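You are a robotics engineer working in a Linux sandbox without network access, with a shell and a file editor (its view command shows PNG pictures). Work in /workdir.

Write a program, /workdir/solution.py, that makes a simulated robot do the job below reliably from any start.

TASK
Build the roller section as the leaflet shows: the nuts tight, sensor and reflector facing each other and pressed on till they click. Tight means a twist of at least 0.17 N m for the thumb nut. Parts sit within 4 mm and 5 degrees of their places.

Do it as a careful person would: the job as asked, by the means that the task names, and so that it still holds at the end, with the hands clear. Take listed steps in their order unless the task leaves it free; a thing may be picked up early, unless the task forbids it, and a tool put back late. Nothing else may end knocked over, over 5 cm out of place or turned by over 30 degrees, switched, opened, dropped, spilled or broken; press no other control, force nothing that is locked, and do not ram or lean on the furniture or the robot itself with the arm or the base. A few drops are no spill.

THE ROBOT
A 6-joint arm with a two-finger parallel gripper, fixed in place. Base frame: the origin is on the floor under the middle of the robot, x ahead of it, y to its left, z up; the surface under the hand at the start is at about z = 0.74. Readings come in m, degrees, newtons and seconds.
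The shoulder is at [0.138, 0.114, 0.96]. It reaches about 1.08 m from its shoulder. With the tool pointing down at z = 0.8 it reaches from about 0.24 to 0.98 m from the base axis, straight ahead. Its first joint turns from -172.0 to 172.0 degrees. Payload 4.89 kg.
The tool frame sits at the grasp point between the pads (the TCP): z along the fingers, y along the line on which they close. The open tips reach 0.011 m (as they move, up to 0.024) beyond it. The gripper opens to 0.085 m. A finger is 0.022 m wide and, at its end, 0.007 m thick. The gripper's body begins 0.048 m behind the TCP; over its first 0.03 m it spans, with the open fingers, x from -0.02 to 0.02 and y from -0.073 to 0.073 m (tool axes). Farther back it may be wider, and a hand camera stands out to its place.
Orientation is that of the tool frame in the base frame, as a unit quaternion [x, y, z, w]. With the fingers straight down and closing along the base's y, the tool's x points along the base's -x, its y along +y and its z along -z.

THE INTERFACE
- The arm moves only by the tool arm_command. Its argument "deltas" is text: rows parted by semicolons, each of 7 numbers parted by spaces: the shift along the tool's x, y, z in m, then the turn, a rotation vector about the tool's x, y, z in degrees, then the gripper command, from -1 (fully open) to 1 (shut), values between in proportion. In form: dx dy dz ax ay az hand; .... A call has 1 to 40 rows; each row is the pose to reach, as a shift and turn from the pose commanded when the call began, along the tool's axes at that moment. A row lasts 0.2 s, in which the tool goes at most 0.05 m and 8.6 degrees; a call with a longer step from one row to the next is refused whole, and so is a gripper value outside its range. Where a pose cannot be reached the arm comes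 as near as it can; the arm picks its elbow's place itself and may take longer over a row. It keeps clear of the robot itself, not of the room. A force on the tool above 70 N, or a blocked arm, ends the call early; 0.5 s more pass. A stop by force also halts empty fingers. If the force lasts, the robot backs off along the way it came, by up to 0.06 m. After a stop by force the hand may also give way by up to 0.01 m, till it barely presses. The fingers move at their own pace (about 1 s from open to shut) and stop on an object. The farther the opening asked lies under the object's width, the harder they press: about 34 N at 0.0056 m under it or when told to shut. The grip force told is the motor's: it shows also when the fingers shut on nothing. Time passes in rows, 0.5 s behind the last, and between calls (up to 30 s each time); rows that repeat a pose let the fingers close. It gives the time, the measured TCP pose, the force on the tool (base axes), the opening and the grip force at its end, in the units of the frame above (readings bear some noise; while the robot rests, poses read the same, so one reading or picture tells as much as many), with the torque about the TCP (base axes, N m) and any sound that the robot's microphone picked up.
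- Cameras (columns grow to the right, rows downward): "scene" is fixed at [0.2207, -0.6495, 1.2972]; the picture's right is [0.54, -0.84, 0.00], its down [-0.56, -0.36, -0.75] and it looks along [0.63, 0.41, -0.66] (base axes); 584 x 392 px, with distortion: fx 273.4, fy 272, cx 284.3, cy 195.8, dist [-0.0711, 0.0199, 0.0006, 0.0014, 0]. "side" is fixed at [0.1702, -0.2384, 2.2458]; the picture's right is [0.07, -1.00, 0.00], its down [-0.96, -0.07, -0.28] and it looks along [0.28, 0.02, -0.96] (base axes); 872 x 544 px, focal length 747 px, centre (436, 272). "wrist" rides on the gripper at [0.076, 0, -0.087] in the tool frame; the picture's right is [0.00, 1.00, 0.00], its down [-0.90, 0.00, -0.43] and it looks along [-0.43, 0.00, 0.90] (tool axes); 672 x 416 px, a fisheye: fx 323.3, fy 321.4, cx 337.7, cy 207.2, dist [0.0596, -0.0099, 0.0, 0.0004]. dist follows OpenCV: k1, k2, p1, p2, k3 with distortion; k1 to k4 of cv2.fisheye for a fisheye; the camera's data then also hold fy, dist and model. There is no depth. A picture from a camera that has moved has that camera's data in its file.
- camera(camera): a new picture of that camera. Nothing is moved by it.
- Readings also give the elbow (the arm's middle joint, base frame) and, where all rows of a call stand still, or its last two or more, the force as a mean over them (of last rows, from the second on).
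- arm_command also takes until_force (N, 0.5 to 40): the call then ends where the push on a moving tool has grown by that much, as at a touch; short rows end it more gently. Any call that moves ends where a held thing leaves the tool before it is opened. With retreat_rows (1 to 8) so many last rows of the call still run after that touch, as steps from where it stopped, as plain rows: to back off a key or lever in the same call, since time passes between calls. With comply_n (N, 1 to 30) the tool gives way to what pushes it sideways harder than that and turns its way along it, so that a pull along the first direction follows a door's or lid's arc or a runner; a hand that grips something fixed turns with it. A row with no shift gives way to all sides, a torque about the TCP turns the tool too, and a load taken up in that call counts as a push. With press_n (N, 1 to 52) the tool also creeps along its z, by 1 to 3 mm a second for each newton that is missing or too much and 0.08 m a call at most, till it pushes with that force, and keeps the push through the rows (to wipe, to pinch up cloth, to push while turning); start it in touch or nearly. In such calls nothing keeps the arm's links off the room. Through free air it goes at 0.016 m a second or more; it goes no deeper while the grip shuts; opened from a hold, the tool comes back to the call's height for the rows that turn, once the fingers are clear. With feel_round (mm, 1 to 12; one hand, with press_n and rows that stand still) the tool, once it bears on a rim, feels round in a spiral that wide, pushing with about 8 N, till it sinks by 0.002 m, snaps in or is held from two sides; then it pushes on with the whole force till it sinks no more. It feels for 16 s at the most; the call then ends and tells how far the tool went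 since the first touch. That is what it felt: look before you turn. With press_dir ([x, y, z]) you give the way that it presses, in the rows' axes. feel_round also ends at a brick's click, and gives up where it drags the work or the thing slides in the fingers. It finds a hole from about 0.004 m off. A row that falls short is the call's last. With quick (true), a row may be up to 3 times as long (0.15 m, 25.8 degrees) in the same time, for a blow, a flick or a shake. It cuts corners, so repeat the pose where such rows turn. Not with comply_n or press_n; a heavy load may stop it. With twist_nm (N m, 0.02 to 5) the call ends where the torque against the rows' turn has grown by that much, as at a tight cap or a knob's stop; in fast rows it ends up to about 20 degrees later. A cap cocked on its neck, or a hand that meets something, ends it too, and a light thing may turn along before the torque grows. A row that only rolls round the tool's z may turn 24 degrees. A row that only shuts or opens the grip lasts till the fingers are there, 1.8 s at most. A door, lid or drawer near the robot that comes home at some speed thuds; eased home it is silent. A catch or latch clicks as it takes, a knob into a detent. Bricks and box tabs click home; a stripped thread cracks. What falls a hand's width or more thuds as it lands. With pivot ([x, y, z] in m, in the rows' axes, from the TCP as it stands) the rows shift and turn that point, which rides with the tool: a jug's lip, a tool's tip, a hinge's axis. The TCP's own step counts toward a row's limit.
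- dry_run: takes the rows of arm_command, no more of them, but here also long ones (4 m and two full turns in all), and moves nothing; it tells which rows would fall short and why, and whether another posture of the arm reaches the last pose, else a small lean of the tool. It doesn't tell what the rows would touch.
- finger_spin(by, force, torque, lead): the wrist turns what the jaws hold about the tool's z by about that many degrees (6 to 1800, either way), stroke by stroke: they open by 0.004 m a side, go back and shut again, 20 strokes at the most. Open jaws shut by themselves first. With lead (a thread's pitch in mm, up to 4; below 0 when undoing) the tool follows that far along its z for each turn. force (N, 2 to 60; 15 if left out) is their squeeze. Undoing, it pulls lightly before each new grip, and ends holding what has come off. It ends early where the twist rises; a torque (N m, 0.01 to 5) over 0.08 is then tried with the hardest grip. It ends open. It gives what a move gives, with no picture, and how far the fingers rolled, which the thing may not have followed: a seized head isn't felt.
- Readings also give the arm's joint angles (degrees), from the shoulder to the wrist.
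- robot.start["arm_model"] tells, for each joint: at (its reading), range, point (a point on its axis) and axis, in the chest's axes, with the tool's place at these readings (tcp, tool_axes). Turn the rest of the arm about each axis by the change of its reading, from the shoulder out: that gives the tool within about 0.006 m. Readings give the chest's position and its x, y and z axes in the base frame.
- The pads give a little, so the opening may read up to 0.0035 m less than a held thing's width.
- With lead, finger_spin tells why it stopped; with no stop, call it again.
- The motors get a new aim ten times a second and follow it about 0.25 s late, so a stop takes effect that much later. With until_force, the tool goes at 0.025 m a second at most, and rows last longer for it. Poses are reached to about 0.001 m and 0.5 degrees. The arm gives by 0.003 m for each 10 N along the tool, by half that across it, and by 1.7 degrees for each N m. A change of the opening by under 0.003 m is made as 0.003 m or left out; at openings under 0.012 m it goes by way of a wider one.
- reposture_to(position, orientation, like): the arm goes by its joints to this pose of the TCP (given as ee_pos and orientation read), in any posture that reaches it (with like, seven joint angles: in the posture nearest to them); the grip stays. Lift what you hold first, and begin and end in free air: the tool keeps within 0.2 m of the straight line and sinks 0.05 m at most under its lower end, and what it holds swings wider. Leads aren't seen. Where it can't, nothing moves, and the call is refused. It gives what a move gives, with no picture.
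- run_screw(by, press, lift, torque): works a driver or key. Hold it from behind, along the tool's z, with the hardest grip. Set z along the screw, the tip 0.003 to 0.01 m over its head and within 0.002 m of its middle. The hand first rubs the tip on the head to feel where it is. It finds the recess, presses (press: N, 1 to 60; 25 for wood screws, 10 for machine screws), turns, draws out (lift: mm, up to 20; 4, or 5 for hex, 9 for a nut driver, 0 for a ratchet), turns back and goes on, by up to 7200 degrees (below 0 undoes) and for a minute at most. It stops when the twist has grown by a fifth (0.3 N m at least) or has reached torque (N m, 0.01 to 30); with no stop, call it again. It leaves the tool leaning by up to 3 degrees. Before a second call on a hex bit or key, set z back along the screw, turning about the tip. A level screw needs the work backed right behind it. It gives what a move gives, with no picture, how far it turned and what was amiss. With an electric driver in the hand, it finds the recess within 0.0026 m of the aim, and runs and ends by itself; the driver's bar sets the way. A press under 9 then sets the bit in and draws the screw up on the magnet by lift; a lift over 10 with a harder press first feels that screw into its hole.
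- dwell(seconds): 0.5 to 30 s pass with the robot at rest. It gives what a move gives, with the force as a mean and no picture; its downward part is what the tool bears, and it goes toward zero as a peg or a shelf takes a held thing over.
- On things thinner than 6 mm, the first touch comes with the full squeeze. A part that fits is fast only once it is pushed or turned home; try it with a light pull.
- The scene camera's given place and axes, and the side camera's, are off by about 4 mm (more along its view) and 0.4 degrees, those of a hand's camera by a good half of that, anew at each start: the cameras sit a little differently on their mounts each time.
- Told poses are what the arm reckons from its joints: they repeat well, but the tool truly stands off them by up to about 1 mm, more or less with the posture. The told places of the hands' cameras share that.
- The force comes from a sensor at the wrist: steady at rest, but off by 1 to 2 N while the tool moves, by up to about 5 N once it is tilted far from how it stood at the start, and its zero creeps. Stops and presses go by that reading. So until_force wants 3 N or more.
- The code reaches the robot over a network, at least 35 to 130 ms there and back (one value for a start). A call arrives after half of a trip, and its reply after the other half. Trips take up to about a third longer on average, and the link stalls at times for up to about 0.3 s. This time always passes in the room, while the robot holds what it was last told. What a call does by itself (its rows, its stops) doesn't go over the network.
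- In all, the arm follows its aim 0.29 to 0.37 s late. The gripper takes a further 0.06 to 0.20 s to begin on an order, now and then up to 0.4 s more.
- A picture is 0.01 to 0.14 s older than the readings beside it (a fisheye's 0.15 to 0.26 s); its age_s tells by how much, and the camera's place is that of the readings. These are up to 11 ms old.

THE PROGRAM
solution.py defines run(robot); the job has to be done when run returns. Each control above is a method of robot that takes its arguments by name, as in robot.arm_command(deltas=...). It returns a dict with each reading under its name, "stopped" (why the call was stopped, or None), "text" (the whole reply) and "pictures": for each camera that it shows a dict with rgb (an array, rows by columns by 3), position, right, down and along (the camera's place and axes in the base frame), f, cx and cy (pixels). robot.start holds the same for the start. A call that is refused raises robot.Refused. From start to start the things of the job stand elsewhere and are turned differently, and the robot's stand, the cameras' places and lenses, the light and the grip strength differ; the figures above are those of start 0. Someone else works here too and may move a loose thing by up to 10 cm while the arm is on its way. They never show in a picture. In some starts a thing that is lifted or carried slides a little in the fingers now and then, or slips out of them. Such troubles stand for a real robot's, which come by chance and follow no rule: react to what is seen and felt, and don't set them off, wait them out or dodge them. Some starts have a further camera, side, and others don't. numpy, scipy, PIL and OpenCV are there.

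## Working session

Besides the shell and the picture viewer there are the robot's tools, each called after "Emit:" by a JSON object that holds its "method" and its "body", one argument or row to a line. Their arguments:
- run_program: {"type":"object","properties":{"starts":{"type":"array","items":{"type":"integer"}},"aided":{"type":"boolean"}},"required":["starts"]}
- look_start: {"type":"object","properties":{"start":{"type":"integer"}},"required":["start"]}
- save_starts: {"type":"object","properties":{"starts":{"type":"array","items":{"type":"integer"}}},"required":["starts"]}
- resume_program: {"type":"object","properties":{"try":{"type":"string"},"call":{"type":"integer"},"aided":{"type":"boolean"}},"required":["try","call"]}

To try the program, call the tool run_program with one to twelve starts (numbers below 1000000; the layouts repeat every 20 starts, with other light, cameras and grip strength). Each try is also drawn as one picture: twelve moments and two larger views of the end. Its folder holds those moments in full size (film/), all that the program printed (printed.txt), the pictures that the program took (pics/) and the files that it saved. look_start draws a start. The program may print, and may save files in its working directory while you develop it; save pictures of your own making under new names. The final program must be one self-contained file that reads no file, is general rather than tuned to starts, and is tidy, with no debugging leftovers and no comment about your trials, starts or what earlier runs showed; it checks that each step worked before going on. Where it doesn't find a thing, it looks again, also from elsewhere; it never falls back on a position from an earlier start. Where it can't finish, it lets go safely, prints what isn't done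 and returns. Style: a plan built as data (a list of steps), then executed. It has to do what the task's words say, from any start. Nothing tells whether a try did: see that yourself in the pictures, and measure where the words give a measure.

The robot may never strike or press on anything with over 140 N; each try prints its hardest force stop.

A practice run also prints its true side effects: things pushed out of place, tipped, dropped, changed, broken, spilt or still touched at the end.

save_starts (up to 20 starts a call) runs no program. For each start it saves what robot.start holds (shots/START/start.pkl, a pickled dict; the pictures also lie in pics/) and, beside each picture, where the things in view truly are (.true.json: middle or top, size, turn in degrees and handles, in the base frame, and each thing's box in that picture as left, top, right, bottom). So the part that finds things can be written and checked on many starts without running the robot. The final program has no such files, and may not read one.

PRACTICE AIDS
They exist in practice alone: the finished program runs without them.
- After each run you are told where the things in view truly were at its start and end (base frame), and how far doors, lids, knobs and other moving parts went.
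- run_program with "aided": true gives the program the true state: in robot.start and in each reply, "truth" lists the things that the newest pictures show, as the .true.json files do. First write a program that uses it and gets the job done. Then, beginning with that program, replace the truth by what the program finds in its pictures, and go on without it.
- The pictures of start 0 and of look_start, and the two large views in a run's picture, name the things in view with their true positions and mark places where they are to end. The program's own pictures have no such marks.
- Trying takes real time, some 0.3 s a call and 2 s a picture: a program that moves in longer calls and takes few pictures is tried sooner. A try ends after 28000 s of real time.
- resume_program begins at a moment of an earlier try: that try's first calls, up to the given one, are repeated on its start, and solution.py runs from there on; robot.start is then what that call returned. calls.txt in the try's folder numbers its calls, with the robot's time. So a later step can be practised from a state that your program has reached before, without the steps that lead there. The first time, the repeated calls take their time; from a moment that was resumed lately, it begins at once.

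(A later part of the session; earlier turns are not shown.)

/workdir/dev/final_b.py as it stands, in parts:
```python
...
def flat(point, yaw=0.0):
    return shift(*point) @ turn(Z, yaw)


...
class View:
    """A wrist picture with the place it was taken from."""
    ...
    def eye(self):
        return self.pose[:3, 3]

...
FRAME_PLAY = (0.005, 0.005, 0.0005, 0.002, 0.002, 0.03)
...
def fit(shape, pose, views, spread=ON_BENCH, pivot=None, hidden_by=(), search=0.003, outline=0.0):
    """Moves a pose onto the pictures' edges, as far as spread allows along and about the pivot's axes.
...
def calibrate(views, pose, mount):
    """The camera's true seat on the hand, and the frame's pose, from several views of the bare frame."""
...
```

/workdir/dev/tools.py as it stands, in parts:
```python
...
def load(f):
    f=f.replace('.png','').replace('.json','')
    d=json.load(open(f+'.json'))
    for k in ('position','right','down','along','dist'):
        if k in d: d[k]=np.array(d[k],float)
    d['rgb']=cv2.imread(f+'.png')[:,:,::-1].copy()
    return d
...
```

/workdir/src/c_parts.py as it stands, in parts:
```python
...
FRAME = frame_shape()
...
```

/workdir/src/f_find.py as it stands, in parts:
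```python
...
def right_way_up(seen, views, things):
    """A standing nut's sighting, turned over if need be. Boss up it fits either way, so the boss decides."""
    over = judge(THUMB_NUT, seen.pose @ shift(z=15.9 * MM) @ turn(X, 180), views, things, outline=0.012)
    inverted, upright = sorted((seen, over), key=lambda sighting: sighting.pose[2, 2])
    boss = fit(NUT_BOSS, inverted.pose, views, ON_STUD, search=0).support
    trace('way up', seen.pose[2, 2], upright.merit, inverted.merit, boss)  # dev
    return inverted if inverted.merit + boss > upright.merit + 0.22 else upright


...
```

Emit:
{"method": "run_program", "body": {
  "starts": [57,73,64]
}}

```text
start 57: the program ran to its end; ended at 489 s after 199 calls; force stops 0; side effects: none; picture: runs/039_start57/film.png
truly, at the start (base frame, m): roller frame middle [0.772, -0.044, 0.77], turned -180.0 degrees; steel roller middle [0.73, 0.364, 0.764], turned -90.0 degrees; steel roller middle [0.73, 0.214, 0.764], turned -90.0 degrees; steel roller middle [0.73, 0.166, 0.764], turned -90.0 degrees; brake roller middle [0.73, 0.314, 0.764], turned -90.0 degrees; steel roller middle [0.73, 0.264, 0.764], turned -90.0 degrees; side guide middle [0.76, -0.254, 0.755], turned 0.0 degrees; side guide middle [0.703, -0.299, 0.755], turned 3.0 degrees; thumb nut middle [0.968, -0.439, 0.748], turned -71.0 degrees; thumb nut middle [0.569, -0.039, 0.748], turned 158.0 degrees; thumb nut middle [0.64, -0.484, 0.748], turned 117.0 degrees; thumb nut middle [0.927, -0.383, 0.748], turned -141.0 degrees; beam sensor middle [0.753, -0.4, 0.754], turned 167.0 degrees; reflector middle [0.715, -0.537, 0.751], turned -31.0 degrees
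truly, at the end (base frame, m): roller frame middle [0.772, -0.044, 0.77], turned -180.0 degrees; steel roller middle [0.73, 0.364, 0.764], turned -90.0 degrees; steel roller middle [0.73, 0.214, 0.764], turned -90.0 degrees; steel roller middle [0.73, 0.166, 0.764], turned -90.0 degrees; brake roller middle [0.73, 0.314, 0.764], turned -90.0 degrees; steel roller middle [0.73, 0.264, 0.764], turned -90.0 degrees; side guide middle [0.76, -0.254, 0.755], turned 0.0 degrees; side guide middle [0.703, -0.299, 0.755], turned 3.0 degrees; thumb nut middle [0.968, -0.439, 0.748], turned -71.0 degrees; thumb nut middle [0.682, 0.459, 0.748], turned 121.0 degrees; thumb nut middle [0.682, -0.383, 0.748], turned 35.0 degrees; thumb nut middle [0.927, -0.383, 0.748], turned -141.0 degrees; beam sensor middle [0.753, -0.4, 0.754], turned 167.0 degrees; reflector middle [0.715, -0.537, 0.751], turned -31.0 degrees

start 73: the program ran to its end; ended at 280 s after 107 calls; force stops 0; side effects: none; picture: runs/039_start73/film.png
truly, at the start (base frame, m): roller frame middle [0.676, -0.093, 0.77], turned -80.0 degrees; steel roller middle [0.68, 0.314, 0.764], turned -90.0 degrees; steel roller middle [0.68, 0.164, 0.764], turned -90.0 degrees; steel roller middle [0.68, 0.116, 0.764], turned -90.0 degrees; brake roller middle [0.68, 0.264, 0.764], turned -90.0 degrees; steel roller middle [0.68, 0.214, 0.764], turned -90.0 degrees; side guide middle [0.643, -0.305, 0.755], turned -6.0 degrees; side guide middle [0.717, -0.392, 0.755], turned -3.0 degrees; thumb nut middle [0.657, -0.458, 0.748], turned -170.0 degrees; thumb nut middle [0.897, -0.508, 0.748], turned 30.0 degrees; thumb nut middle [0.846, -0.598, 0.748], turned 151.0 degrees; thumb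 nut middle [0.638, -0.552, 0.748], turned -117.0 degrees; beam sensor middle [0.573, -0.594, 0.754], turned -12.0 degrees; reflector middle [0.776, -0.494, 0.751], turned 15.0 degrees
truly, at the end (base frame, m): roller frame middle [0.676, -0.093, 0.77], turned -80.0 degrees; steel roller middle [0.68, 0.314, 0.764], turned -90.0 degrees; steel roller middle [0.68, 0.164, 0.764], turned -90.0 degrees; steel roller middle [0.68, 0.116, 0.764], turned -90.0 degrees; brake roller middle [0.68, 0.264, 0.764], turned -90.0 degrees; steel roller middle [0.68, 0.214, 0.764], turned -90.0 degrees; side guide middle [0.643, -0.305, 0.755], turned -6.0 degrees; side guide middle [0.717, -0.392, 0.755], turned -3.0 degrees; thumb nut middle [0.657, -0.458, 0.748], turned -170.0 degrees; thumb nut middle [0.897, -0.508, 0.748], turned 30.0 degrees; thumb nut middle [0.846, -0.598, 0.748], turned 151.0 degrees; thumb nut middle [0.633, 0.432, 0.748], turned 7.0 degrees; beam sensor middle [0.573, -0.594, 0.754], turned -12.0 degrees; reflector middle [0.776, -0.494, 0.751], turned 15.0 degrees

start 64: the program ran to its end; ended at 418 s after 170 calls; force stops 0; side effects: none; picture: runs/039_start64/film.png
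truly, at the start (base frame, m): roller frame middle [0.518, -0.136, 0.77], turned -8.0 degrees; steel roller middle [0.53, 0.264, 0.764], turned -90.0 degrees; steel roller middle [0.53, 0.114, 0.764], turned -90.0 degrees; steel roller middle [0.53, 0.066, 0.764], turned -90.0 degrees; brake roller middle [0.53, 0.214, 0.764], turned -90.0 degrees; steel roller middle [0.53, 0.164, 0.764], turned -90.0 degrees; side guide middle [0.542, -0.345, 0.755], turned 8.0 degrees; side guide middle [0.527, -0.401, 0.755], turned 0.0 degrees; thumb nut middle [0.472, -0.448, 0.748], turned 77.0 degrees; thumb nut middle [0.814, -0.538, 0.748], turned 1.0 degrees; thumb nut middle [0.618, -0.653, 0.748], turned 149.0 degrees; thumb nut middle [0.427, -0.646, 0.748], turned 126.0 degrees; beam sensor middle [0.565, -0.494, 0.754], turned 103.0 degrees; reflector middle [0.708, -0.473, 0.751], turned 110.0 degrees
truly, at the end (base frame, m): roller frame middle [0.518, -0.136, 0.77], turned -8.0 degrees; steel roller middle [0.53, 0.264, 0.764], turned -90.0 degrees; steel roller middle [0.53, 0.114, 0.764], turned -90.0 degrees; steel roller middle [0.53, 0.066, 0.764], turned -90.0 degrees; brake roller middle [0.53, 0.214, 0.764], turned -90.0 degrees; steel roller middle [0.53, 0.164, 0.764], turned -90.0 degrees; side guide middle [0.542, -0.345, 0.755], turned 8.0 degrees; side guide middle [0.527, -0.401, 0.755], turned 0.0 degrees; thumb nut middle [0.455, -0.483, 0.748], turned 161.0 degrees; thumb nut middle [0.814, -0.538, 0.748], turned 1.0 degrees; thumb nut middle [0.618, -0.653, 0.748], turned 149.0 degrees; thumb nut middle [0.487, -0.574, 0.748], turned 73.0 degrees; beam sensor middle [0.565, -0.494, 0.754], turned 103.0 degrees; reflector middle [0.708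, -0.473, 0.751], turned 110.0 degrees
```

```bash
cd /workdir; cp dev/final_b.py solution.py; for s in 57 73 64; do echo == $s; grep -E 'way up|BELIEF|TURNED|SETBACK|grip|shut|found' runs/039_start$s/trace.txt | cut -c1-120; done
```

```text
== 57
 23 way up 1 1.59 1.32 0.304
 23 grip thumb nut 30 0 0.025 [0.5699 -0.0281 0.7682]
 39 shut 0.0248
 48 grip thumb nut 60 0 0.025 [0.6417 0.5306 0.7634]
 53 shut 0.0248
 60 TURNED OVER [0.6825 0.4575 0.7508]
 62 way up 1 1.62 1.51 0.409
 64 way up -1 1.57 1.59 0.593
 64 BELIEF -1 False
 64 grip thumb nut 0.00123 0 0.025 [0.6839 0.4575 0.7659]
 69 shut 0.0248
 78 way up -1 1.64 1.6 0.408
 78 BELIEF -1 False
 78 grip thumb nut 60 0 0.025 [0.6221 0.5038 0.7635]
 87 shut 0.0248
 97 BELIEF -2.93e-05 False
 97 grip thumb nut 53 0 0.025 [0.6358 0.4632 0.7651]
102 shut 0.0248
112 way up 1 1.58 1.29 0.1
112 BELIEF 1 True
114 way up 1 1.69 1.43 0.268
114 grip thumb nut 60 0 0.025 [0.626 -0.4849 0.7635]
122 shut 0.0248
131 found [3.92 11.9 -4.76] [-0 0 1] 0.974 0.532
131 way up 1 1.51 1.38 0.37
133 found [-7.34 -1.72 4.75] [-0 1 -0] 0.985 0.544
135 grip thumb nut 60 0 0.025 [0.6668 -0.3734 0.7634]
140 shut 0.0248
147 TURNED OVER [0.6825 -0.3825 0.7508]
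149 way up 1 1.64 1.65 0.511
151 way up -1 1.57 1.53 0.389
151 BELIEF -1 False
151 grip thumb nut 30 0 0.025 [0.6826 -0.3912 0.7682]
162 shut 0.0248
172 BELIEF -1.53e-05 False
172 grip thumb nut 53 0 0.025 [0.6584 -0.4251 0.7651]
188 shut 0.0252
197 way up 1 1.68 1.28 0.000204
197 BELIEF 1 True
== 73
 21 SETBACK the hand cannot get at the thumb nut
 25 way up 1 1.76 1.25 0.193
 25 grip thumb nut 30 0 0.025 [0.6283 -0.5519 0.7682]
 34 shut 0.0248
 44 grip thumb nut 60 0 0.025 [0.6443 0.4497 0.7634]
 49 shut 0.0245
 56 TURNED OVER [0.6325 0.4325 0.7507]
 58 way up 1 1.67 1.61 0.578
 60 way up -1 1.64 1.67 0.462
 60 BELIEF -1 False
 60 grip thumb nut 0.00122 0 0.025 [0.6338 0.4314 0.7659]
 66 shut 0.0248
 75 way up -1 1.67 1.66 0.432
 75 BELIEF -1 False
 75 grip thumb nut 60 0 0.025 [0.5718 0.4787 0.7635]
 81 shut 0.0248
 90 BELIEF -1.6e-05 False
 90 grip thumb nut 53 0 0.025 [0.6491 0.4226 0.7652]
 96 shut 0.0248
105 way up 1 1.74 1.22 0.0031
105 BELIEF 1 True
== 64
 23 way up 1 1.76 1.27 0.182
 23 grip thumb nut 60 0 0.025 [0.4571 -0.4476 0.7635]
 32 shut 0.0245
 41 grip thumb nut 60 0 0.025 [0.4397 -0.4792 0.7634]
 50 shut 0.0239
 57 TURNED OVER [0.455 -0.4825 0.7508]
 59 way up 1 1.72 1.71 0.669
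 61 way up -1 1.64 1.65 0.543
 61 BELIEF -1 False
 61 grip thumb nut 60 0 0.025 [0.4555 -0.496 0.7635]
 74 shut 0.0248
 83 BELIEF -2.39e-05 False
 83 grip thumb nut 60 0 0.025 [0.4369 -0.4902 0.7635]
 90 shut 0.0248
 99 way up 1 1.77 1.3 0
 99 BELIEF 1 True
101 way up 1 1.74 1.31 0.166
101 grip thumb nut 60 0 0.025 [0.4125 -0.6452 0.7635]
106 shut 0.0248
115 grip thumb nut 60 0 0.025 [0.47 -0.5699 0.7635]
120 shut 0.0245
127 TURNED OVER [0.485 -0.5725 0.7508]
129 way up 1 1.73 1.69 0.677
131 way up -1 1.49 1.47 0.473
131 BELIEF -1 False
131 grip thumb nut 30 0 0.025 [0.4852 -0.5814 0.7682]
136 shut 0.0248
146 BELIEF -3.27e-05 False
146 grip thumb nut 53 0 0.025 [0.5043 -0.6005 0.7652]
159 shut 0.0248
168 way up 1 1.77 1.28 0
168 BELIEF 1 True
```

```bash
cd /workdir; sed -i 's/upright.merit + 0.22 else/upright.merit + 0.2 else/' src/f_find.py; dev/mkfinal; cp solution.py dev/final_c.py; diff dev/final_b.py solution.py
```

```text
used once: ['run']
unused in rests {'arm', 'part'}
unused in catches {'height'}
unused in clicks {'part', 'height'}
1769 lines
248c248,249
< NUT = Shape(rods=[(2, (0, 0), 12.5, 5.1, 15.7), (2, (0, 0), 7.5, 0.2, 5.1)],
---
> NUT_BOSS = Shape(rods=[(2, (0, 0), 7.5, 0.2, 5.1)], spacing=1)
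> NUT = Shape(rods=[(2, (0, 0), 12.5, 5.1, 15.7), *NUT_BOSS.rods],
783a785,792
> def right_way_up(seen, views, things):
>     """A standing nut's sighting, turned over if need be. Boss up it fits either way, so the boss decides."""
>     over = judge(THUMB_NUT, seen.pose @ shift(z=15.9 * MM) @ turn(X, 180), views, things, outline=0.012)
>     inverted, upright = sorted((seen, over), key=lambda sighting: sighting.pose[2, 2])
>     boss = fit(NUT_BOSS, inverted.pose, views, ON_STUD, search=0).support
>     return inverted if inverted.merit + boss > upright.merit + 0.2 else upright
> 
> 
1428a1438,1439
>         if part.kind is THUMB_NUT and abs(seen.pose[2, 2]) > 0.7:
>             seen = right_way_up(seen, [view], others)
```

Emit:
{"method": "run_program", "body": {
  "starts": [84,85,86,87,88,89,90,91,92,93,94,95]
}}

```text
start 84: the program ran to its end; ended at 1553 s after 441 calls; force stops 0; side effects: none; picture: runs/040_start84/film.png
truly, at the start (base frame, m): roller frame middle [0.518, -0.136, 0.77], turned -8.0 degrees; steel roller middle [0.53, 0.264, 0.764], turned -90.0 degrees; steel roller middle [0.53, 0.114, 0.764], turned -90.0 degrees; steel roller middle [0.53, 0.066, 0.764], turned -90.0 degrees; brake roller middle [0.53, 0.214, 0.764], turned -90.0 degrees; steel roller middle [0.53, 0.164, 0.764], turned -90.0 degrees; side guide middle [0.541, -0.345, 0.755], turned 8.0 degrees; side guide middle [0.527, -0.401, 0.755], turned 0.0 degrees; thumb nut middle [0.471, -0.448, 0.748], turned 77.0 degrees; thumb nut middle [0.814, -0.538, 0.748], turned 1.0 degrees; thumb nut middle [0.618, -0.653, 0.748], turned 149.0 degrees; thumb nut middle [0.427, -0.646, 0.748], turned 126.0 degrees; beam sensor middle [0.565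, -0.494, 0.754], turned 103.0 degrees; reflector middle [0.708, -0.473, 0.751], turned 110.0 degrees; leaflet middle [0.887, -0.08, 0.873], turned -106.0 degrees
truly, at the end (base frame, m): roller frame middle [0.517, -0.135, 0.77], turned -8.0 degrees; steel roller middle [0.616, -0.15, 0.779], turned 172.0 degrees; steel roller middle [0.467, -0.129, 0.779], turned 172.0 degrees; steel roller middle [0.418, -0.122, 0.779], turned 172.0 degrees; brake roller middle [0.567, -0.143, 0.779], turned 172.0 degrees; steel roller middle [0.517, -0.135, 0.779], turned 172.0 degrees; side guide middle [0.53, -0.043, 0.802], turned -8.0 degrees; side guide middle [0.504, -0.228, 0.802], turned 172.0 degrees; thumb nut middle [0.375, -0.209, 0.801], turned 45.0 degrees; thumb nut middle [0.633, -0.245, 0.801], turned -3.0 degrees; thumb nut middle [0.659, -0.061, 0.801], turned 176.0 degrees; thumb nut middle [0.401, -0.025, 0.801], turned 139.0 degrees; beam sensor middle [0.534, -0.012, 0.797], turned -8.0 degrees; reflector middle [0.5, -0.258, 0.798], turned -8.0 degrees
thumb nut 3: the thumb nut has been moved
The roller section is built.

start 85: the program ran to its end; ended at 1447 s after 394 calls; force stops 0; side effects: none; picture: runs/040_start85/film.png
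truly, at the start (base frame, m): roller frame middle [0.706, -0.089, 0.77], turned -177.0 degrees; steel roller middle [0.63, 0.314, 0.764], turned -90.0 degrees; steel roller middle [0.63, 0.164, 0.764], turned -90.0 degrees; steel roller middle [0.63, 0.116, 0.764], turned -90.0 degrees; brake roller middle [0.63, 0.264, 0.764], turned -90.0 degrees; steel roller middle [0.63, 0.214, 0.764], turned -90.0 degrees; side guide middle [0.632, -0.304, 0.755], turned -2.0 degrees; side guide middle [0.704, -0.36, 0.755], turned 1.0 degrees; thumb nut middle [0.615, -0.46, 0.748], turned -2.0 degrees; thumb nut middle [0.527, -0.486, 0.748], turned -144.0 degrees; thumb nut middle [0.873, -0.595, 0.748], turned 177.0 degrees; thumb nut middle [0.726, -0.46, 0.748], turned 28.0 degrees; beam sensor middle [0.499, -0.245, 0.754], turned -54.0 degrees; reflector middle [0.607, -0.565, 0.751], turned -73.0 degrees
truly, at the end (base frame, m): roller frame middle [0.706, -0.089, 0.77], turned -177.0 degrees; steel roller middle [0.606, -0.094, 0.779], turned -177.0 degrees; steel roller middle [0.756, -0.087, 0.779], turned -177.0 degrees; steel roller middle [0.806, -0.085, 0.779], turned -177.0 degrees; brake roller middle [0.656, -0.092, 0.779], turned -177.0 degrees; steel roller middle [0.706, -0.09, 0.779], turned -177.0 degrees; side guide middle [0.709, -0.182, 0.802], turned -177.0 degrees; side guide middle [0.701, 0.004, 0.802], turned 3.0 degrees; thumb nut middle [0.571, -0.003, 0.801], turned 6.0 degrees; thumb nut middle [0.58, -0.188, 0.801], turned -136.0 degrees; thumb nut middle [0.84, -0.176, 0.801], turned 165.0 degrees; thumb nut middle [0.831, 0.01, 0.801], turned 37.0 degrees; beam sensor middle [0.712, -0.213, 0.797], turned -177.0 degrees; reflector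 middle [0.7, 0.035, 0.798], turned -177.0 degrees; leaflet middle [1.014, -0.05, 0.873], turned -96.0 degrees
The roller section is built.

start 86: the program ran to its end; ended at 1472 s after 405 calls; force stops 0; side effects: none; picture: runs/040_start86/film.png
truly, at the start (base frame, m): roller frame middle [0.576, -0.189, 0.77], turned 169.0 degrees; steel roller middle [0.58, 0.214, 0.764], turned -90.0 degrees; steel roller middle [0.58, 0.064, 0.764], turned -90.0 degrees; steel roller middle [0.58, 0.016, 0.764], turned -90.0 degrees; brake roller middle [0.58, 0.164, 0.764], turned -90.0 degrees; steel roller middle [0.58, 0.114, 0.764], turned -90.0 degrees; side guide middle [0.57, -0.413, 0.755], turned -1.0 degrees; side guide middle [0.562, -0.497, 0.755], turned 5.0 degrees; thumb nut middle [0.545, -0.647, 0.748], turned -40.0 degrees; thumb nut middle [0.567, -0.699, 0.748], turned -142.0 degrees; thumb nut middle [0.825, -0.568, 0.748], turned 49.0 degrees; thumb nut middle [0.759, -0.554, 0.748], turned 129.0 degrees; beam sensor middle [0.593, -0.565, 0.754], turned -85.0 degrees; reflector middle [0.462, -0.611, 0.751], turned 118.0 degrees
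truly, at the end (base frame, m): roller frame middle [0.576, -0.188, 0.77], turned 169.0 degrees; steel roller middle [0.478, -0.169, 0.779], turned 169.0 degrees; steel roller middle [0.624, -0.199, 0.779], turned 169.0 degrees; steel roller middle [0.674, -0.209, 0.779], turned 168.0 degrees; brake roller middle [0.527, -0.179, 0.779], turned 168.0 degrees; steel roller middle [0.575, -0.189, 0.779], turned 169.0 degrees; side guide middle [0.557, -0.279, 0.802], turned 168.0 degrees; side guide middle [0.593, -0.097, 0.802], turned -11.0 degrees; thumb nut middle [0.467, -0.071, 0.801], turned -14.0 degrees; thumb nut middle [0.43, -0.254, 0.801], turned -149.0 degrees; thumb nut middle [0.685, -0.305, 0.801], turned 44.0 degrees; thumb nut middle [0.722, -0.123, 0.801], turned 83.0 degrees; beam sensor middle [0.551, -0.31, 0.797], turned 169.0 degrees; reflector middle [0.6, -0.067, 0.798], turned 169.0 degrees; leaflet middle [0.903, -0.208, 0.873], turned -85.0 degrees
The roller section is built.

start 87: the program ran to its end; ended at 1499 s after 442 calls; force stops 0; side effects: none; picture: runs/040_start87/film.png
truly, at the start (base frame, m): roller frame middle [0.587, -0.008, 0.77], turned -95.0 degrees; steel roller middle [0.58, 0.414, 0.764], turned -90.0 degrees; steel roller middle [0.58, 0.264, 0.764], turned -90.0 degrees; steel roller middle [0.58, 0.216, 0.764], turned -90.0 degrees; brake roller middle [0.58, 0.364, 0.764], turned -90.0 degrees; steel roller middle [0.58, 0.314, 0.764], turned -90.0 degrees; side guide middle [0.545, -0.203, 0.755], turned 0.0 degrees; side guide middle [0.587, -0.277, 0.755], turned -15.0 degrees; thumb nut middle [0.779, -0.367, 0.748], turned -109.0 degrees; thumb nut middle [0.595,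 -0.449, 0.748], turned 59.0 degrees; thumb nut middle [0.429, -0.484, 0.748], turned -139.0 degrees; thumb nut middle [0.665, -0.402, 0.748], turned 17.0 degrees; beam sensor middle [0.586, -0.535, 0.754], turned 39.0 degrees; reflector middle [0.422, -0.318, 0.751], turned 20.0 degrees; leaflet middle [0.888, -0.036, 0.873], turned -80.0 degrees
truly, at the end (base frame, m): roller frame middle [0.585, -0.007, 0.77], turned -95.0 degrees; steel roller middle [0.576, -0.107, 0.779], turned -96.0 degrees; steel roller middle [0.591, 0.043, 0.779], turned -96.0 degrees; steel roller middle [0.596, 0.092, 0.779], turned -96.0 degrees; brake roller middle [0.581, -0.057, 0.779], turned -96.0 degrees; steel roller middle [0.586, -0.007, 0.779], turned -95.0 degrees; side guide middle [0.678, -0.016, 0.802], turned -96.0 degrees; side guide middle [0.492, 0.002, 0.802], turned 84.0 degrees; thumb nut middle [0.69, 0.113, 0.801], turned -108.0 degrees; thumb nut middle [0.48, -0.128, 0.801], turned 23.0 degrees; thumb nut middle [0.665, -0.146, 0.801], turned -130.0 degrees; thumb nut middle [0.505, 0.131, 0.801], turned 47.0 degrees; beam sensor middle [0.708, -0.019, 0.797], turned -96.0 degrees; reflector middle [0.462, 0.004, 0.798], turned -96.0 degrees
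The roller section is built.

start 88: the program ran to its end; ended at 1571 s after 450 calls; force stops 0; side effects: none; picture: runs/040_start88/film.png
truly, at the start (base frame, m): roller frame middle [0.56, -0.103, 0.77], turned 10.0 degrees; steel roller middle [0.53, 0.314, 0.764], turned -90.0 degrees; steel roller middle [0.53, 0.164, 0.764], turned -90.0 degrees; steel roller middle [0.53, 0.116, 0.764], turned -90.0 degrees; brake roller middle [0.53, 0.264, 0.764], turned -90.0 degrees; steel roller middle [0.53, 0.214, 0.764], turned -90.0 degrees; side guide middle [0.547, -0.306, 0.755], turned 1.0 degrees; side guide middle [0.523, -0.623, 0.755], turned -179.0 degrees; thumb nut middle [0.405, -0.366, 0.748], turned -90.0 degrees; thumb nut middle [0.473, -0.453, 0.748], turned -171.0 degrees; thumb nut middle [0.697, -0.375, 0.748], turned 43.0 degrees; thumb nut middle [0.504, -0.351, 0.748], turned 58.0 degrees; beam sensor middle [0.569, -0.433, 0.754], turned -39.0 degrees; reflector middle [0.685, -0.537, 0.751], turned 116.0 degrees
truly, at the end (base frame, m): roller frame middle [0.553, -0.104, 0.77], turned 10.0 degrees; steel roller middle [0.651, -0.086, 0.779], turned -169.0 degrees; steel roller middle [0.504, -0.114, 0.779], turned -169.0 degrees; steel roller middle [0.455, -0.124, 0.779], turned -170.0 degrees; brake roller middle [0.602, -0.096, 0.779], turned -169.0 degrees; steel roller middle [0.553, -0.105, 0.779], turned -170.0 degrees; side guide middle [0.536, -0.013, 0.802], turned 10.0 degrees; side guide middle [0.571, -0.195, 0.802], turned -170.0 degrees; thumb nut middle [0.408, -0.036, 0.801], turned -114.0 degrees; thumb nut middle [0.664, 0.011, 0.801], turned -159.0 degrees; thumb nut middle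 [0.698, -0.172, 0.801], turned 27.0 degrees; thumb nut middle [0.442, -0.219, 0.801], turned -2.0 degrees; beam sensor middle [0.531, 0.018, 0.797], turned 10.0 degrees; reflector middle [0.576, -0.226, 0.798], turned 10.0 degrees; leaflet middle [0.906, -0.082, 0.873], turned -92.0 degrees
thumb nut 2: the thumb nut has been moved
The roller section is built.

start 89: the program ran to its end; ended at 1451 s after 407 calls; force stops 0; side effects: none; picture: runs/040_start89/film.png
truly, at the start (base frame, m): roller frame middle [0.596, -0.039, 0.77], turned -175.0 degrees; steel roller middle [0.53, 0.364, 0.764], turned -90.0 degrees; steel roller middle [0.53, 0.214, 0.764], turned -90.0 degrees; steel roller middle [0.53, 0.166, 0.764], turned -90.0 degrees; brake roller middle [0.53, 0.314, 0.764], turned -90.0 degrees; steel roller middle [0.53, 0.264, 0.764], turned -90.0 degrees; side guide middle [0.545, -0.252, 0.755], turned 0.0 degrees; side guide middle [0.527, -0.303, 0.755], turned 2.0 degrees; thumb nut middle [0.498, -0.472, 0.748], turned -25.0 degrees; thumb nut middle [0.368, -0.154, 0.748], turned 156.0 degrees; thumb nut middle [0.396, -0.543, 0.748], turned 116.0 degrees; thumb nut middle [0.434, -0.416, 0.748], turned -33.0 degrees; beam sensor middle [0.535, -0.401, 0.754], turned 107.0 degrees; reflector middle [0.346, -0.418, 0.751], turned -40.0 degrees
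truly, at the end (base frame, m): roller frame middle [0.591, -0.039, 0.77], turned -174.0 degrees; steel roller middle [0.492, -0.049, 0.779], turned -174.0 degrees; steel roller middle [0.641, -0.035, 0.779], turned -174.0 degrees; steel roller middle [0.691, -0.03, 0.779], turned -174.0 degrees; brake roller middle [0.542, -0.044, 0.779], turned -174.0 degrees; steel roller middle [0.592, -0.04, 0.779], turned -174.0 degrees; side guide middle [0.601, -0.132, 0.802], turned -174.0 degrees; side guide middle [0.582, 0.053, 0.802], turned 6.0 degrees; thumb nut middle [0.73, -0.119, 0.801], turned -8.0 degrees; thumb nut middle [0.712, 0.066, 0.801], turned 126.0 degrees; thumb nut middle [0.471, -0.145, 0.801], turned 85.0 degrees; thumb nut middle [0.453, 0.04, 0.801], turned -66.0 degrees; beam sensor middle [0.604, -0.163, 0.797], turned -174.0 degrees; reflector middle [0.579, 0.084, 0.798], turned -174.0 degrees; leaflet middle [0.898, -0.077, 0.873], turned -84.0 degrees
The roller section is built.

start 90: the program ran to its end; ended at 1487 s after 412 calls; force stops 0; side effects: none; picture: runs/040_start90/film.png
truly, at the start (base frame, m): roller frame middle [0.652, -0.065, 0.77], turned -92.0 degrees; steel roller middle [0.68, 0.364, 0.764], turned -90.0 degrees; steel roller middle [0.68, 0.214, 0.764], turned -90.0 degrees; steel roller middle [0.68, 0.166, 0.764], turned -90.0 degrees; brake roller middle [0.68, 0.314, 0.764], turned -90.0 degrees; steel roller middle [0.68, 0.264, 0.764], turned -90.0 degrees; side guide middle [0.677, -0.255, 0.755], turned -4.0 degrees; side guide middle [0.714, -0.308, 0.755], turned 2.0 degrees; thumb nut middle [0.938, -0.373, 0.748], turned 38.0 degrees; thumb nut middle [0.79, -0.57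, 0.748], turned 161.0 degrees; thumb nut middle [0.644, -0.393, 0.748], turned 88.0 degrees; thumb nut middle [0.585, -0.591, 0.748], turned -60.0 degrees; beam sensor middle [0.659, -0.484, 0.754], turned -70.0 degrees; reflector middle [0.545, -0.467, 0.751], turned -20.0 degrees; leaflet middle [0.972, 0.059, 0.873], turned -71.0 degrees
truly, at the end (base frame, m): roller frame middle [0.651, -0.065, 0.77], turned -92.0 degrees; steel roller middle [0.649, -0.165, 0.779], turned -92.0 degrees; steel roller middle [0.654, -0.015, 0.779], turned -92.0 degrees; steel roller middle [0.655, 0.036, 0.779], turned -92.0 degrees; brake roller middle [0.65, -0.115, 0.779], turned -92.0 degrees; steel roller middle [0.652, -0.065, 0.779], turned -92.0 degrees; side guide middle [0.744, -0.067, 0.802], turned -92.0 degrees; side guide middle [0.559, -0.061, 0.802], turned 88.0 degrees; thumb nut middle [0.748, 0.062, 0.801], turned 73.0 degrees; thumb nut middle [0.74, -0.198, 0.801], turned 167.0 degrees; thumb nut middle [0.562, 0.068, 0.801], turned 102.0 degrees; thumb nut middle [0.554, -0.192, 0.801], turned -53.0 degrees; beam sensor middle [0.775, -0.069, 0.797], turned -92.0 degrees; reflector middle [0.527, -0.061, 0.798], turned -92.0 degrees
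The roller section is built.

start 91: the program ran to its end; ended at 1478 s after 438 calls; force stops 0; side effects: none; picture: runs/040_start91/film.png
truly, at the start (base frame, m): roller frame middle [0.655, -0.143, 0.77], turned -94.0 degrees; steel roller middle [0.68, 0.264, 0.764], turned -90.0 degrees; steel roller middle [0.68, 0.114, 0.764], turned -90.0 degrees; steel roller middle [0.68, 0.066, 0.764], turned -90.0 degrees; brake roller middle [0.68, 0.214, 0.764], turned -90.0 degrees; steel roller middle [0.68, 0.164, 0.764], turned -90.0 degrees; side guide middle [0.762, -0.34, 0.755], turned -3.0 degrees; side guide middle [0.751, -0.451, 0.755], turned -1.0 degrees; thumb nut middle [0.531, -0.586, 0.748], turned 139.0 degrees; thumb nut middle [0.835, -0.629, 0.748], turned 106.0 degrees; thumb nut middle [0.687, -0.543, 0.748], turned -13.0 degrees; thumb nut middle [0.701, -0.495, 0.748], turned -79.0 degrees; beam sensor middle [0.527, -0.432, 0.754], turned 153.0 degrees; reflector middle [0.807, -0.543, 0.751], turned 53.0 degrees
truly, at the end (base frame, m): roller frame middle [0.655, -0.143, 0.77], turned -93.0 degrees; steel roller middle [0.649, -0.242, 0.779], turned -93.0 degrees; steel roller middle [0.658, -0.093, 0.779], turned -93.0 degrees; steel roller middle [0.661, -0.043, 0.779], turned -93.0 degrees; brake roller middle [0.652, -0.193, 0.779], turned -93.0 degrees; steel roller middle [0.655, -0.143, 0.779], turned -93.0 degrees; side guide middle [0.748, -0.149, 0.802], turned -93.0 degrees; side guide middle [0.562, -0.137, 0.802], turned 87.0 degrees; thumb nut middle [0.755, -0.019, 0.801], turned 175.0 degrees; thumb nut middle [0.74, -0.278, 0.801], turned 110.0 degrees; thumb nut middle [0.554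, -0.267, 0.801], turned -36.0 degrees; thumb nut middle [0.57, -0.008, 0.801], turned -84.0 degrees; beam sensor middle [0.778, -0.15, 0.797], turned -93.0 degrees; reflector middle [0.531, -0.135, 0.798], turned -93.0 degrees
The roller section is built.

start 92: the program ran to its end; ended at 1501 s after 496 calls; force stops 0; side effects: none; picture: runs/040_start92/film.png
truly, at the start (base frame, m): roller frame middle [0.64, -0.143, 0.77], turned -93.0 degrees; steel roller middle [0.63, 0.264, 0.764], turned -90.0 degrees; steel roller middle [0.63, 0.114, 0.764], turned -90.0 degrees; steel roller middle [0.63, 0.066, 0.764], turned -90.0 degrees; brake roller middle [0.63, 0.214, 0.764], turned -90.0 degrees; steel roller middle [0.63, 0.164, 0.764], turned -90.0 degrees; side guide middle [0.706, -0.369, 0.755], turned 179.0 degrees; side guide middle [0.604, -0.589, 0.755], turned -70.0 degrees; thumb nut middle [0.878, -0.598, 0.748], turned 174.0 degrees; thumb nut middle [0.752, -0.573, 0.748], turned 5.0 degrees; thumb nut middle [0.566, -0.412, 0.748], turned 152.0 degrees; thumb nut middle [0.484, -0.496, 0.748], turned 168.0 degrees; beam sensor middle [0.483, -0.361, 0.754], turned -88.0 degrees; reflector middle [0.789, -0.461, 0.751], turned -78.0 degrees
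truly, at the end (base frame, m): roller frame middle [0.639, -0.142, 0.77], turned -93.0 degrees; steel roller middle [0.635, -0.242, 0.779], turned -93.0 degrees; steel roller middle [0.641, -0.092, 0.779], turned -92.0 degrees; steel roller middle [0.644, -0.042, 0.779], turned -93.0 degrees; brake roller middle [0.637, -0.192, 0.779], turned -93.0 degrees; steel roller middle [0.639, -0.142, 0.779], turned -92.0 degrees; side guide middle [0.732, -0.147, 0.802], turned -93.0 degrees; side guide middle [0.546, -0.138, 0.802], turned 87.0 degrees; thumb nut middle [0.726, -0.276, 0.801], turned 174.0 degrees; thumb nut middle [0.737, -0.016, 0.801], turned 6.0 degrees; thumb nut middle [0.552, -0.008, 0.801], turned 156.0 degrees; thumb nut middle [0.54, -0.268, 0.801], turned 173.0 degrees; beam sensor middle [0.763, -0.148, 0.797], turned -92.0 degrees; reflector middle [0.515, -0.136, 0.798], turned -92.0 degrees
The roller section is built.

start 93: the program ran to its end; ended at 1596 s after 484 calls; force stops 0; side effects: none; picture: runs/040_start93/film.png
truly, at the start (base frame, m): roller frame middle [0.676, -0.093, 0.77], turned -80.0 degrees; steel roller middle [0.68, 0.314, 0.764], turned -90.0 degrees; steel roller middle [0.68, 0.164, 0.764], turned -90.0 degrees; steel roller middle [0.68, 0.116, 0.764], turned -90.0 degrees; brake roller middle [0.68, 0.264, 0.764], turned -90.0 degrees; steel roller middle [0.68, 0.214, 0.764], turned -90.0 degrees; side guide middle [0.643, -0.305, 0.755], turned -6.0 degrees; side guide middle [0.717, -0.392, 0.755], turned -3.0 degrees; thumb nut middle [0.657, -0.458, 0.748], turned -170.0 degrees; thumb nut middle [0.897, -0.508, 0.748], turned 30.0 degrees; thumb nut middle [0.846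, -0.598, 0.748], turned 151.0 degrees; thumb nut middle [0.638, -0.552, 0.748], turned -117.0 degrees; beam sensor middle [0.573, -0.594, 0.754], turned -12.0 degrees; reflector middle [0.776, -0.494, 0.751], turned 15.0 degrees
truly, at the end (base frame, m): roller frame middle [0.676, -0.092, 0.77], turned -80.0 degrees; steel roller middle [0.693, -0.19, 0.779], turned -80.0 degrees; steel roller middle [0.667, -0.043, 0.779], turned -80.0 degrees; steel roller middle [0.659, 0.006, 0.779], turned -80.0 degrees; brake roller middle [0.685, -0.142, 0.779], turned -80.0 degrees; steel roller middle [0.676, -0.092, 0.779], turned -80.0 degrees; side guide middle [0.767, -0.076, 0.802], turned -80.0 degrees; side guide middle [0.584, -0.107, 0.802], turned 100.0 degrees; thumb nut middle [0.562, 0.02, 0.801], turned -150.0 degrees; thumb nut middle [0.745, 0.052, 0.801], turned 47.0 degrees; thumb nut middle [0.789, -0.205, 0.801], turned 143.0 degrees; thumb nut middle [0.606, -0.236, 0.801], turned -131.0 degrees; beam sensor middle [0.798, -0.071, 0.797], turned -80.0 degrees; reflector middle [0.553, -0.114, 0.798], turned -80.0 degrees
side guide 2: the side guide has been moved
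The roller section is built.

start 94: the program ran to its end; ended at 1467 s after 455 calls; force stops 0; side effects: none; picture: runs/040_start94/film.png
truly, at the start (base frame, m): roller frame middle [0.666, -0.089, 0.77], turned -95.0 degrees; steel roller middle [0.63, 0.314, 0.764], turned -90.0 degrees; steel roller middle [0.63, 0.164, 0.764], turned -90.0 degrees; steel roller middle [0.63, 0.116, 0.764], turned -90.0 degrees; brake roller middle [0.63, 0.264, 0.764], turned -90.0 degrees; steel roller middle [0.63, 0.214, 0.764], turned -90.0 degrees; side guide middle [0.703, -0.279, 0.755], turned -2.0 degrees; side guide middle [0.702, -0.401, 0.755], turned 12.0 degrees; thumb nut middle [0.712, -0.586, 0.748], turned -99.0 degrees; thumb nut middle [0.473, -0.386, 0.748], turned -103.0 degrees; thumb nut middle [0.575, -0.475, 0.748], turned -171.0 degrees; thumb nut middle [0.587, -0.525, 0.748], turned -173.0 degrees; beam sensor middle [0.674, -0.495, 0.754], turned 106.0 degrees; reflector middle [0.802, -0.572, 0.751], turned -34.0 degrees
truly, at the end (base frame, m): roller frame middle [0.666, -0.089, 0.77], turned -95.0 degrees; steel roller middle [0.658, -0.189, 0.779], turned -95.0 degrees; steel roller middle [0.671, -0.039, 0.779], turned -95.0 degrees; steel roller middle [0.675, 0.011, 0.779], turned -95.0 degrees; brake roller middle [0.662, -0.139, 0.779], turned -95.0 degrees; steel roller middle [0.666, -0.089, 0.779], turned -95.0 degrees; side guide middle [0.758, -0.097, 0.802], turned -95.0 degrees; side guide middle [0.573, -0.08, 0.802], turned 85.0 degrees; thumb nut middle [0.748, -0.226, 0.801], turned -99.0 degrees; thumb nut middle [0.584, 0.048, 0.801], turned -71.0 degrees; thumb nut middle [0.562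, -0.211, 0.801], turned -170.0 degrees; thumb nut middle [0.769, 0.033, 0.801], turned -141.0 degrees; beam sensor middle [0.789, -0.099, 0.797], turned -94.0 degrees; reflector middle [0.542, -0.079, 0.798], turned -95.0 degrees
The roller section is built.

start 95: the program ran to its end; ended at 1575 s after 457 calls; force stops 0; side effects: none; picture: runs/040_start95/film.png
truly, at the start (base frame, m): roller frame middle [0.627, 0.024, 0.77], turned -92.0 degrees; steel roller middle [0.68, 0.414, 0.764], turned -90.0 degrees; steel roller middle [0.68, 0.264, 0.764], turned -90.0 degrees; steel roller middle [0.68, 0.216, 0.764], turned -90.0 degrees; brake roller middle [0.68, 0.364, 0.764], turned -90.0 degrees; steel roller middle [0.68, 0.314, 0.764], turned -90.0 degrees; side guide middle [0.769, -0.231, 0.755], turned -3.0 degrees; side guide middle [0.561, -0.356, 0.755], turned 92.0 degrees; thumb nut middle [0.707, -0.332, 0.748], turned -66.0 degrees; thumb nut middle [0.617, -0.347, 0.748], turned 64.0 degrees; thumb nut middle [0.742, -0.482, 0.748], turned 51.0 degrees; thumb nut middle [0.68, -0.425, 0.748], turned -58.0 degrees; beam sensor middle [0.82, -0.012, 0.754], turned -65.0 degrees; reflector middle [0.832, -0.133, 0.751], turned -31.0 degrees
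truly, at the end (base frame, m): roller frame middle [0.626, 0.024, 0.77], turned -92.0 degrees; steel roller middle [0.624, -0.076, 0.779], turned -92.0 degrees; steel roller middle [0.629, 0.074, 0.779], turned -91.0 degrees; steel roller middle [0.63, 0.124, 0.779], turned -92.0 degrees; brake roller middle [0.625, -0.026, 0.779], turned -92.0 degrees; steel roller middle [0.628, 0.024, 0.779], turned -92.0 degrees; side guide middle [0.719, 0.02, 0.802], turned -92.0 degrees; side guide middle [0.533, 0.026, 0.802], turned 88.0 degrees; thumb nut middle [0.529, -0.104, 0.801], turned -93.0 degrees; thumb nut middle [0.537, 0.156, 0.801], turned 100.0 degrees; thumb nut middle [0.715, -0.109, 0.801], turned 147.0 degrees; thumb nut middle [0.723, 0.151, 0.801], turned -14.0 degrees; beam sensor middle [0.75, 0.02, 0.797], turned -92.0 degrees; reflector middle [0.502, 0.027, 0.798], turned -92.0 degrees
thumb nut 4: the part slipped out of the fingers
The roller section is built.
```

```bash
cd /workdir; cat > dev/chk.py <<'E'
import sys,numpy as np
# line: start fx fy yaw, then 13 xy pairs in mm (steel x3, brake, steel, guides x2, nuts x4, sensor, reflector)
seats=[(100,0),(-50,0),(-100,0),(50,0),(0,0),(0,93),(0,-93),(130,93),(130,-93),(-130,93),(-130,-93),(0,124),(0,-124)]
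for l in sys.stdin:
    v=np.array(l.split(),float); p=v[4:].reshape(-1,2)-v[1:3]; best=None
    for a in np.radians(v[3]+np.linspace(-.5,.5,11)):
        q=p@np.array([[np.cos(a),-np.sin(a)],[np.sin(a),np.cos(a)]]); d=np.linalg.norm(q[:,None]-np.array(seats),axis=2)
        ok=sorted(d.argmin(1))==list(range(13)) and d[3].argmin()==3 and d[11].argmin()==11 and d[12].argmin()==12
        if best is None or d.min(1).max()<best[0]: best=(d.min(1).max(),ok)
    print(int(v[0]),'worst %.1f mm'%best[0],'all seats right' if best[1] else 'WRONG')
E
python3 dev/chk.py <<'E'
84 517 -135 -8 616 -150 467 -129 418 -122 567 -143 517 -135 530 -43 504 -228 375 -209 633 -245 659 -61 401 -25 534 -12 500 -258
85 706 -89 -177 606 -94 756 -87 806 -85 656 -92 706 -90 709 -182 701 4 571 -3 580 -188 840 -176 831 10 712 -213 700 35
86 576 -188 169 478 -169 624 -199 674 -209 527 -179 575 -189 557 -279 593 -97 467 -71 430 -254 685 -305 722 -123 551 -310 600 -67
87 585 -7 -95 576 -107 591 43 596 92 581 -57 586 -7 678 -16 492 2 690 113 480 -128 665 -146 505 131 708 -19 462 4
88 553 -104 10 651 -86 504 -114 455 -124 602 -96 553 -105 536 -13 571 -195 408 -36 664 11 698 -172 442 -219 531 18 576 -226
89 591 -39 -174 492 -49 641 -35 691 -30 542 -44 592 -40 601 -132 582 53 730 -119 712 66 471 -145 453 40 604 -163 579 84
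90 651 -65 -92 649 -165 654 -15 655 36 650 -115 652 -65 744 -67 559 -61 748 62 740 -198 562 68 554 -192 775 -69 527 -61
91 655 -143 -93 649 -242 658 -93 661 -43 652 -193 655 -143 748 -149 562 -137 755 -19 740 -278 554 -267 570 -8 778 -150 531 -135
92 639 -142 -93 635 -242 641 -92 644 -42 637 -192 639 -142 732 -147 546 -138 726 -276 737 -16 552 -8 540 -268 763 -148 515 -136
93 676 -92 -80 693 -190 667 -43 659 6 685 -142 676 -92 767 -76 584 -107 562 20 745 52 789 -205 606 -236 798 -71 553 -114
94 666 -89 -95 658 -189 671 -39 675 11 662 -139 666 -89 758 -97 573 -80 748 -226 584 48 562 -211 769 33 789 -99 542 -79
95 626 24 -92 624 -76 629 74 630 124 625 -26 628 24 719 20 533 26 529 -104 537 156 715 -109 723 151 750 20 502 27
E
```

```text
84 worst 1.1 mm all seats right
85 worst 1.4 mm all seats right
86 worst 1.5 mm all seats right
87 worst 1.5 mm all seats right
88 worst 1.8 mm all seats right
89 worst 1.4 mm all seats right
90 worst 1.3 mm all seats right
91 worst 0.9 mm all seats right
92 worst 0.9 mm all seats right
93 worst 1.2 mm all seats right
94 worst 1.1 mm all seats right
95 worst 2.0 mm all seats right
```

View /workdir/runs/040_start88/film.png

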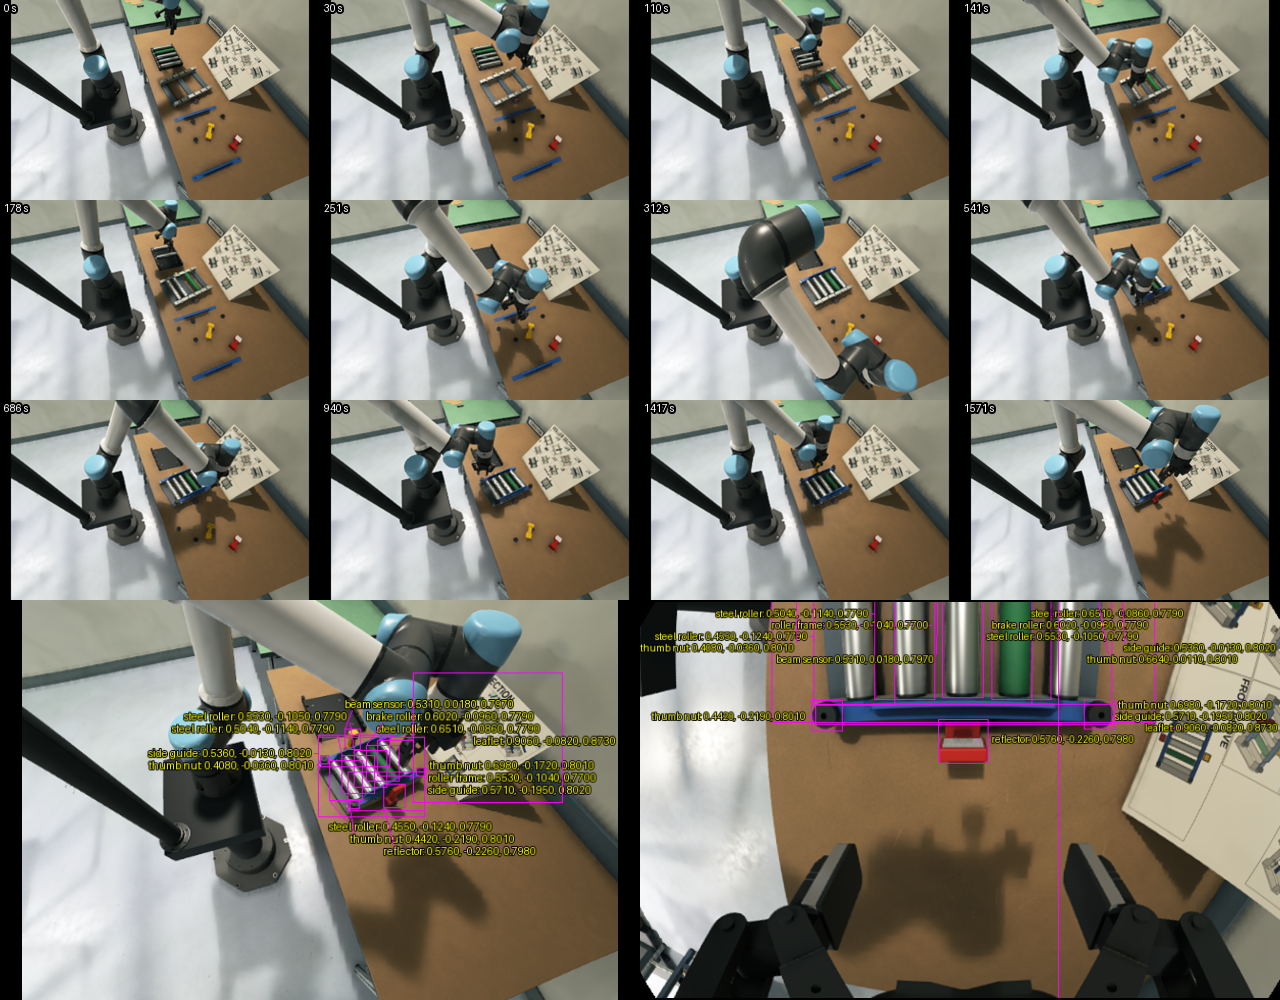

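```bash
cd /workdir/dev; export OMP_NUM_THREADS=1; cat > t_slide.py <<'E'
from core import *
import glob, json
run='/workdir/runs/'+sys.argv[1]; fr=flat((float(sys.argv[2]),float(sys.argv[3]),0.74),float(sys.argv[4]))
L=[l.split() for l in open(run+'/calls.txt') if l[0].isdigit()]
calls=[int(l[0]) for l in L if l[-1]=='camera']; spins=[int(l[0]) for l in L if 'spin' in l[-1]]
files=sorted(glob.glob(run+'/pics/*_wrist.png'))[1:]
def V(k,mount):
    d=json.load(open(files[k][:-4]+'.json')); d['rgb']=cv2.imread(files[k])[:,:,::-1]; return View(d,0.06,mount)
vs=[V(k,np.eye(4)) for k in range(3,10)]
mount,fr=calibrate(vs[-4:],fr,np.eye(4)); f0=fr; out=[]
for k in range(10,len(files)):
    v=V(k,mount)
    if np.linalg.norm(v.eye[:2]-fr[:2,3])>0.25 or v.eye[2]>1.05: continue
    r=fit(FRAME,fr,[v],FRAME_PLAY,search=0.005)
    if r.support>0.25:
        fr=r.pose; d=(fr-f0)[:2,3]*1e3; out.append('%d:%.1f,%.1f'%(calls[k],*d))
print(' '.join(out)); print('spins',spins)
E
timeout 280 python3 t_slide.py 040_start88 0.56 -0.103 10 & timeout 280 python3 t_slide.py 040_start89 0.596 -0.039 -175 > /tmp/s89.txt; wait; cat /tmp/s89.txt
```

```text
31:0.2,-0.5 36:0.1,-0.5 38:0.4,0.4 44:0.5,0.5 48:0.3,-0.4 54:0.4,-0.1 64:-0.2,-0.3 69:0.0,-0.4 85:0.1,-0.4 90:0.2,-0.5 101:0.4,0.0 106:0.1,-0.5 119:0.0,-0.3 135:-0.6,0.2 146:-0.2,1.7 158:0.3,0.5 160:-0.5,0.3 166:-0.3,0.1 170:0.1,-0.4 181:-3.2,-1.9 183:-4.4,-2.3 188:-4.3,-2.2 194:-4.1,-2.5 196:-4.8,-3.0 208:-4.7,-2.7 238:-4.1,-2.8 253:-3.8,-3.2 255:-3.2,-2.9 260:-3.4,-2.2 266:-3.9,-2.6 277:-4.2,-2.0 290:-5.5,-2.0 292:-5.6,-2.1 298:-6.2,-2.3 304:-5.8,-1.2 320:-5.1,-2.0 327:-5.7,-1.6 329:-5.7,-1.6 335:-5.4,-1.3 341:-5.7,-1.5 366:-6.6,-1.4 388:-6.6,-1.6
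spins [189, 190, 191, 261, 262, 263, 299, 300, 301, 336, 337, 338]
32:0.3,-0.3 37:0.7,-0.3 47:0.7,0.7 54:0.9,0.6 69:0.8,0.3 76:0.7,0.2 88:0.6,0.1 94:0.6,-0.0 104:0.7,-0.6 110:0.6,-0.5 112:1.3,-0.1 119:1.5,-0.3 124:0.8,0.8 133:0.9,0.7 146:-0.5,-0.0 161:-0.8,-0.8 179:1.5,0.0 183:1.8,0.3 187:0.5,1.2 199:-1.6,0.2 201:-1.6,0.2 209:-1.6,0.4 215:-1.8,1.3 225:-1.6,-1.2 237:-3.4,-1.5 239:-3.1,-1.3 243:-3.8,-1.3 249:-4.0,-1.1 259:-2.6,0.6 273:-2.6,0.5 275:-2.1,0.4 280:-2.0,1.7 286:-3.1,0.8 297:-2.7,-0.4 308:-3.0,-1.2 310:-3.2,-1.2 314:-2.7,-1.7 320:-3.4,-0.5 346:-3.5,-2.0 357:-3.4,-1.6 381:-4.9,-0.5 403:-4.8,-0.2
spins [210, 211, 212, 244, 245, 246, 281, 282, 283, 315, 316, 317]
```

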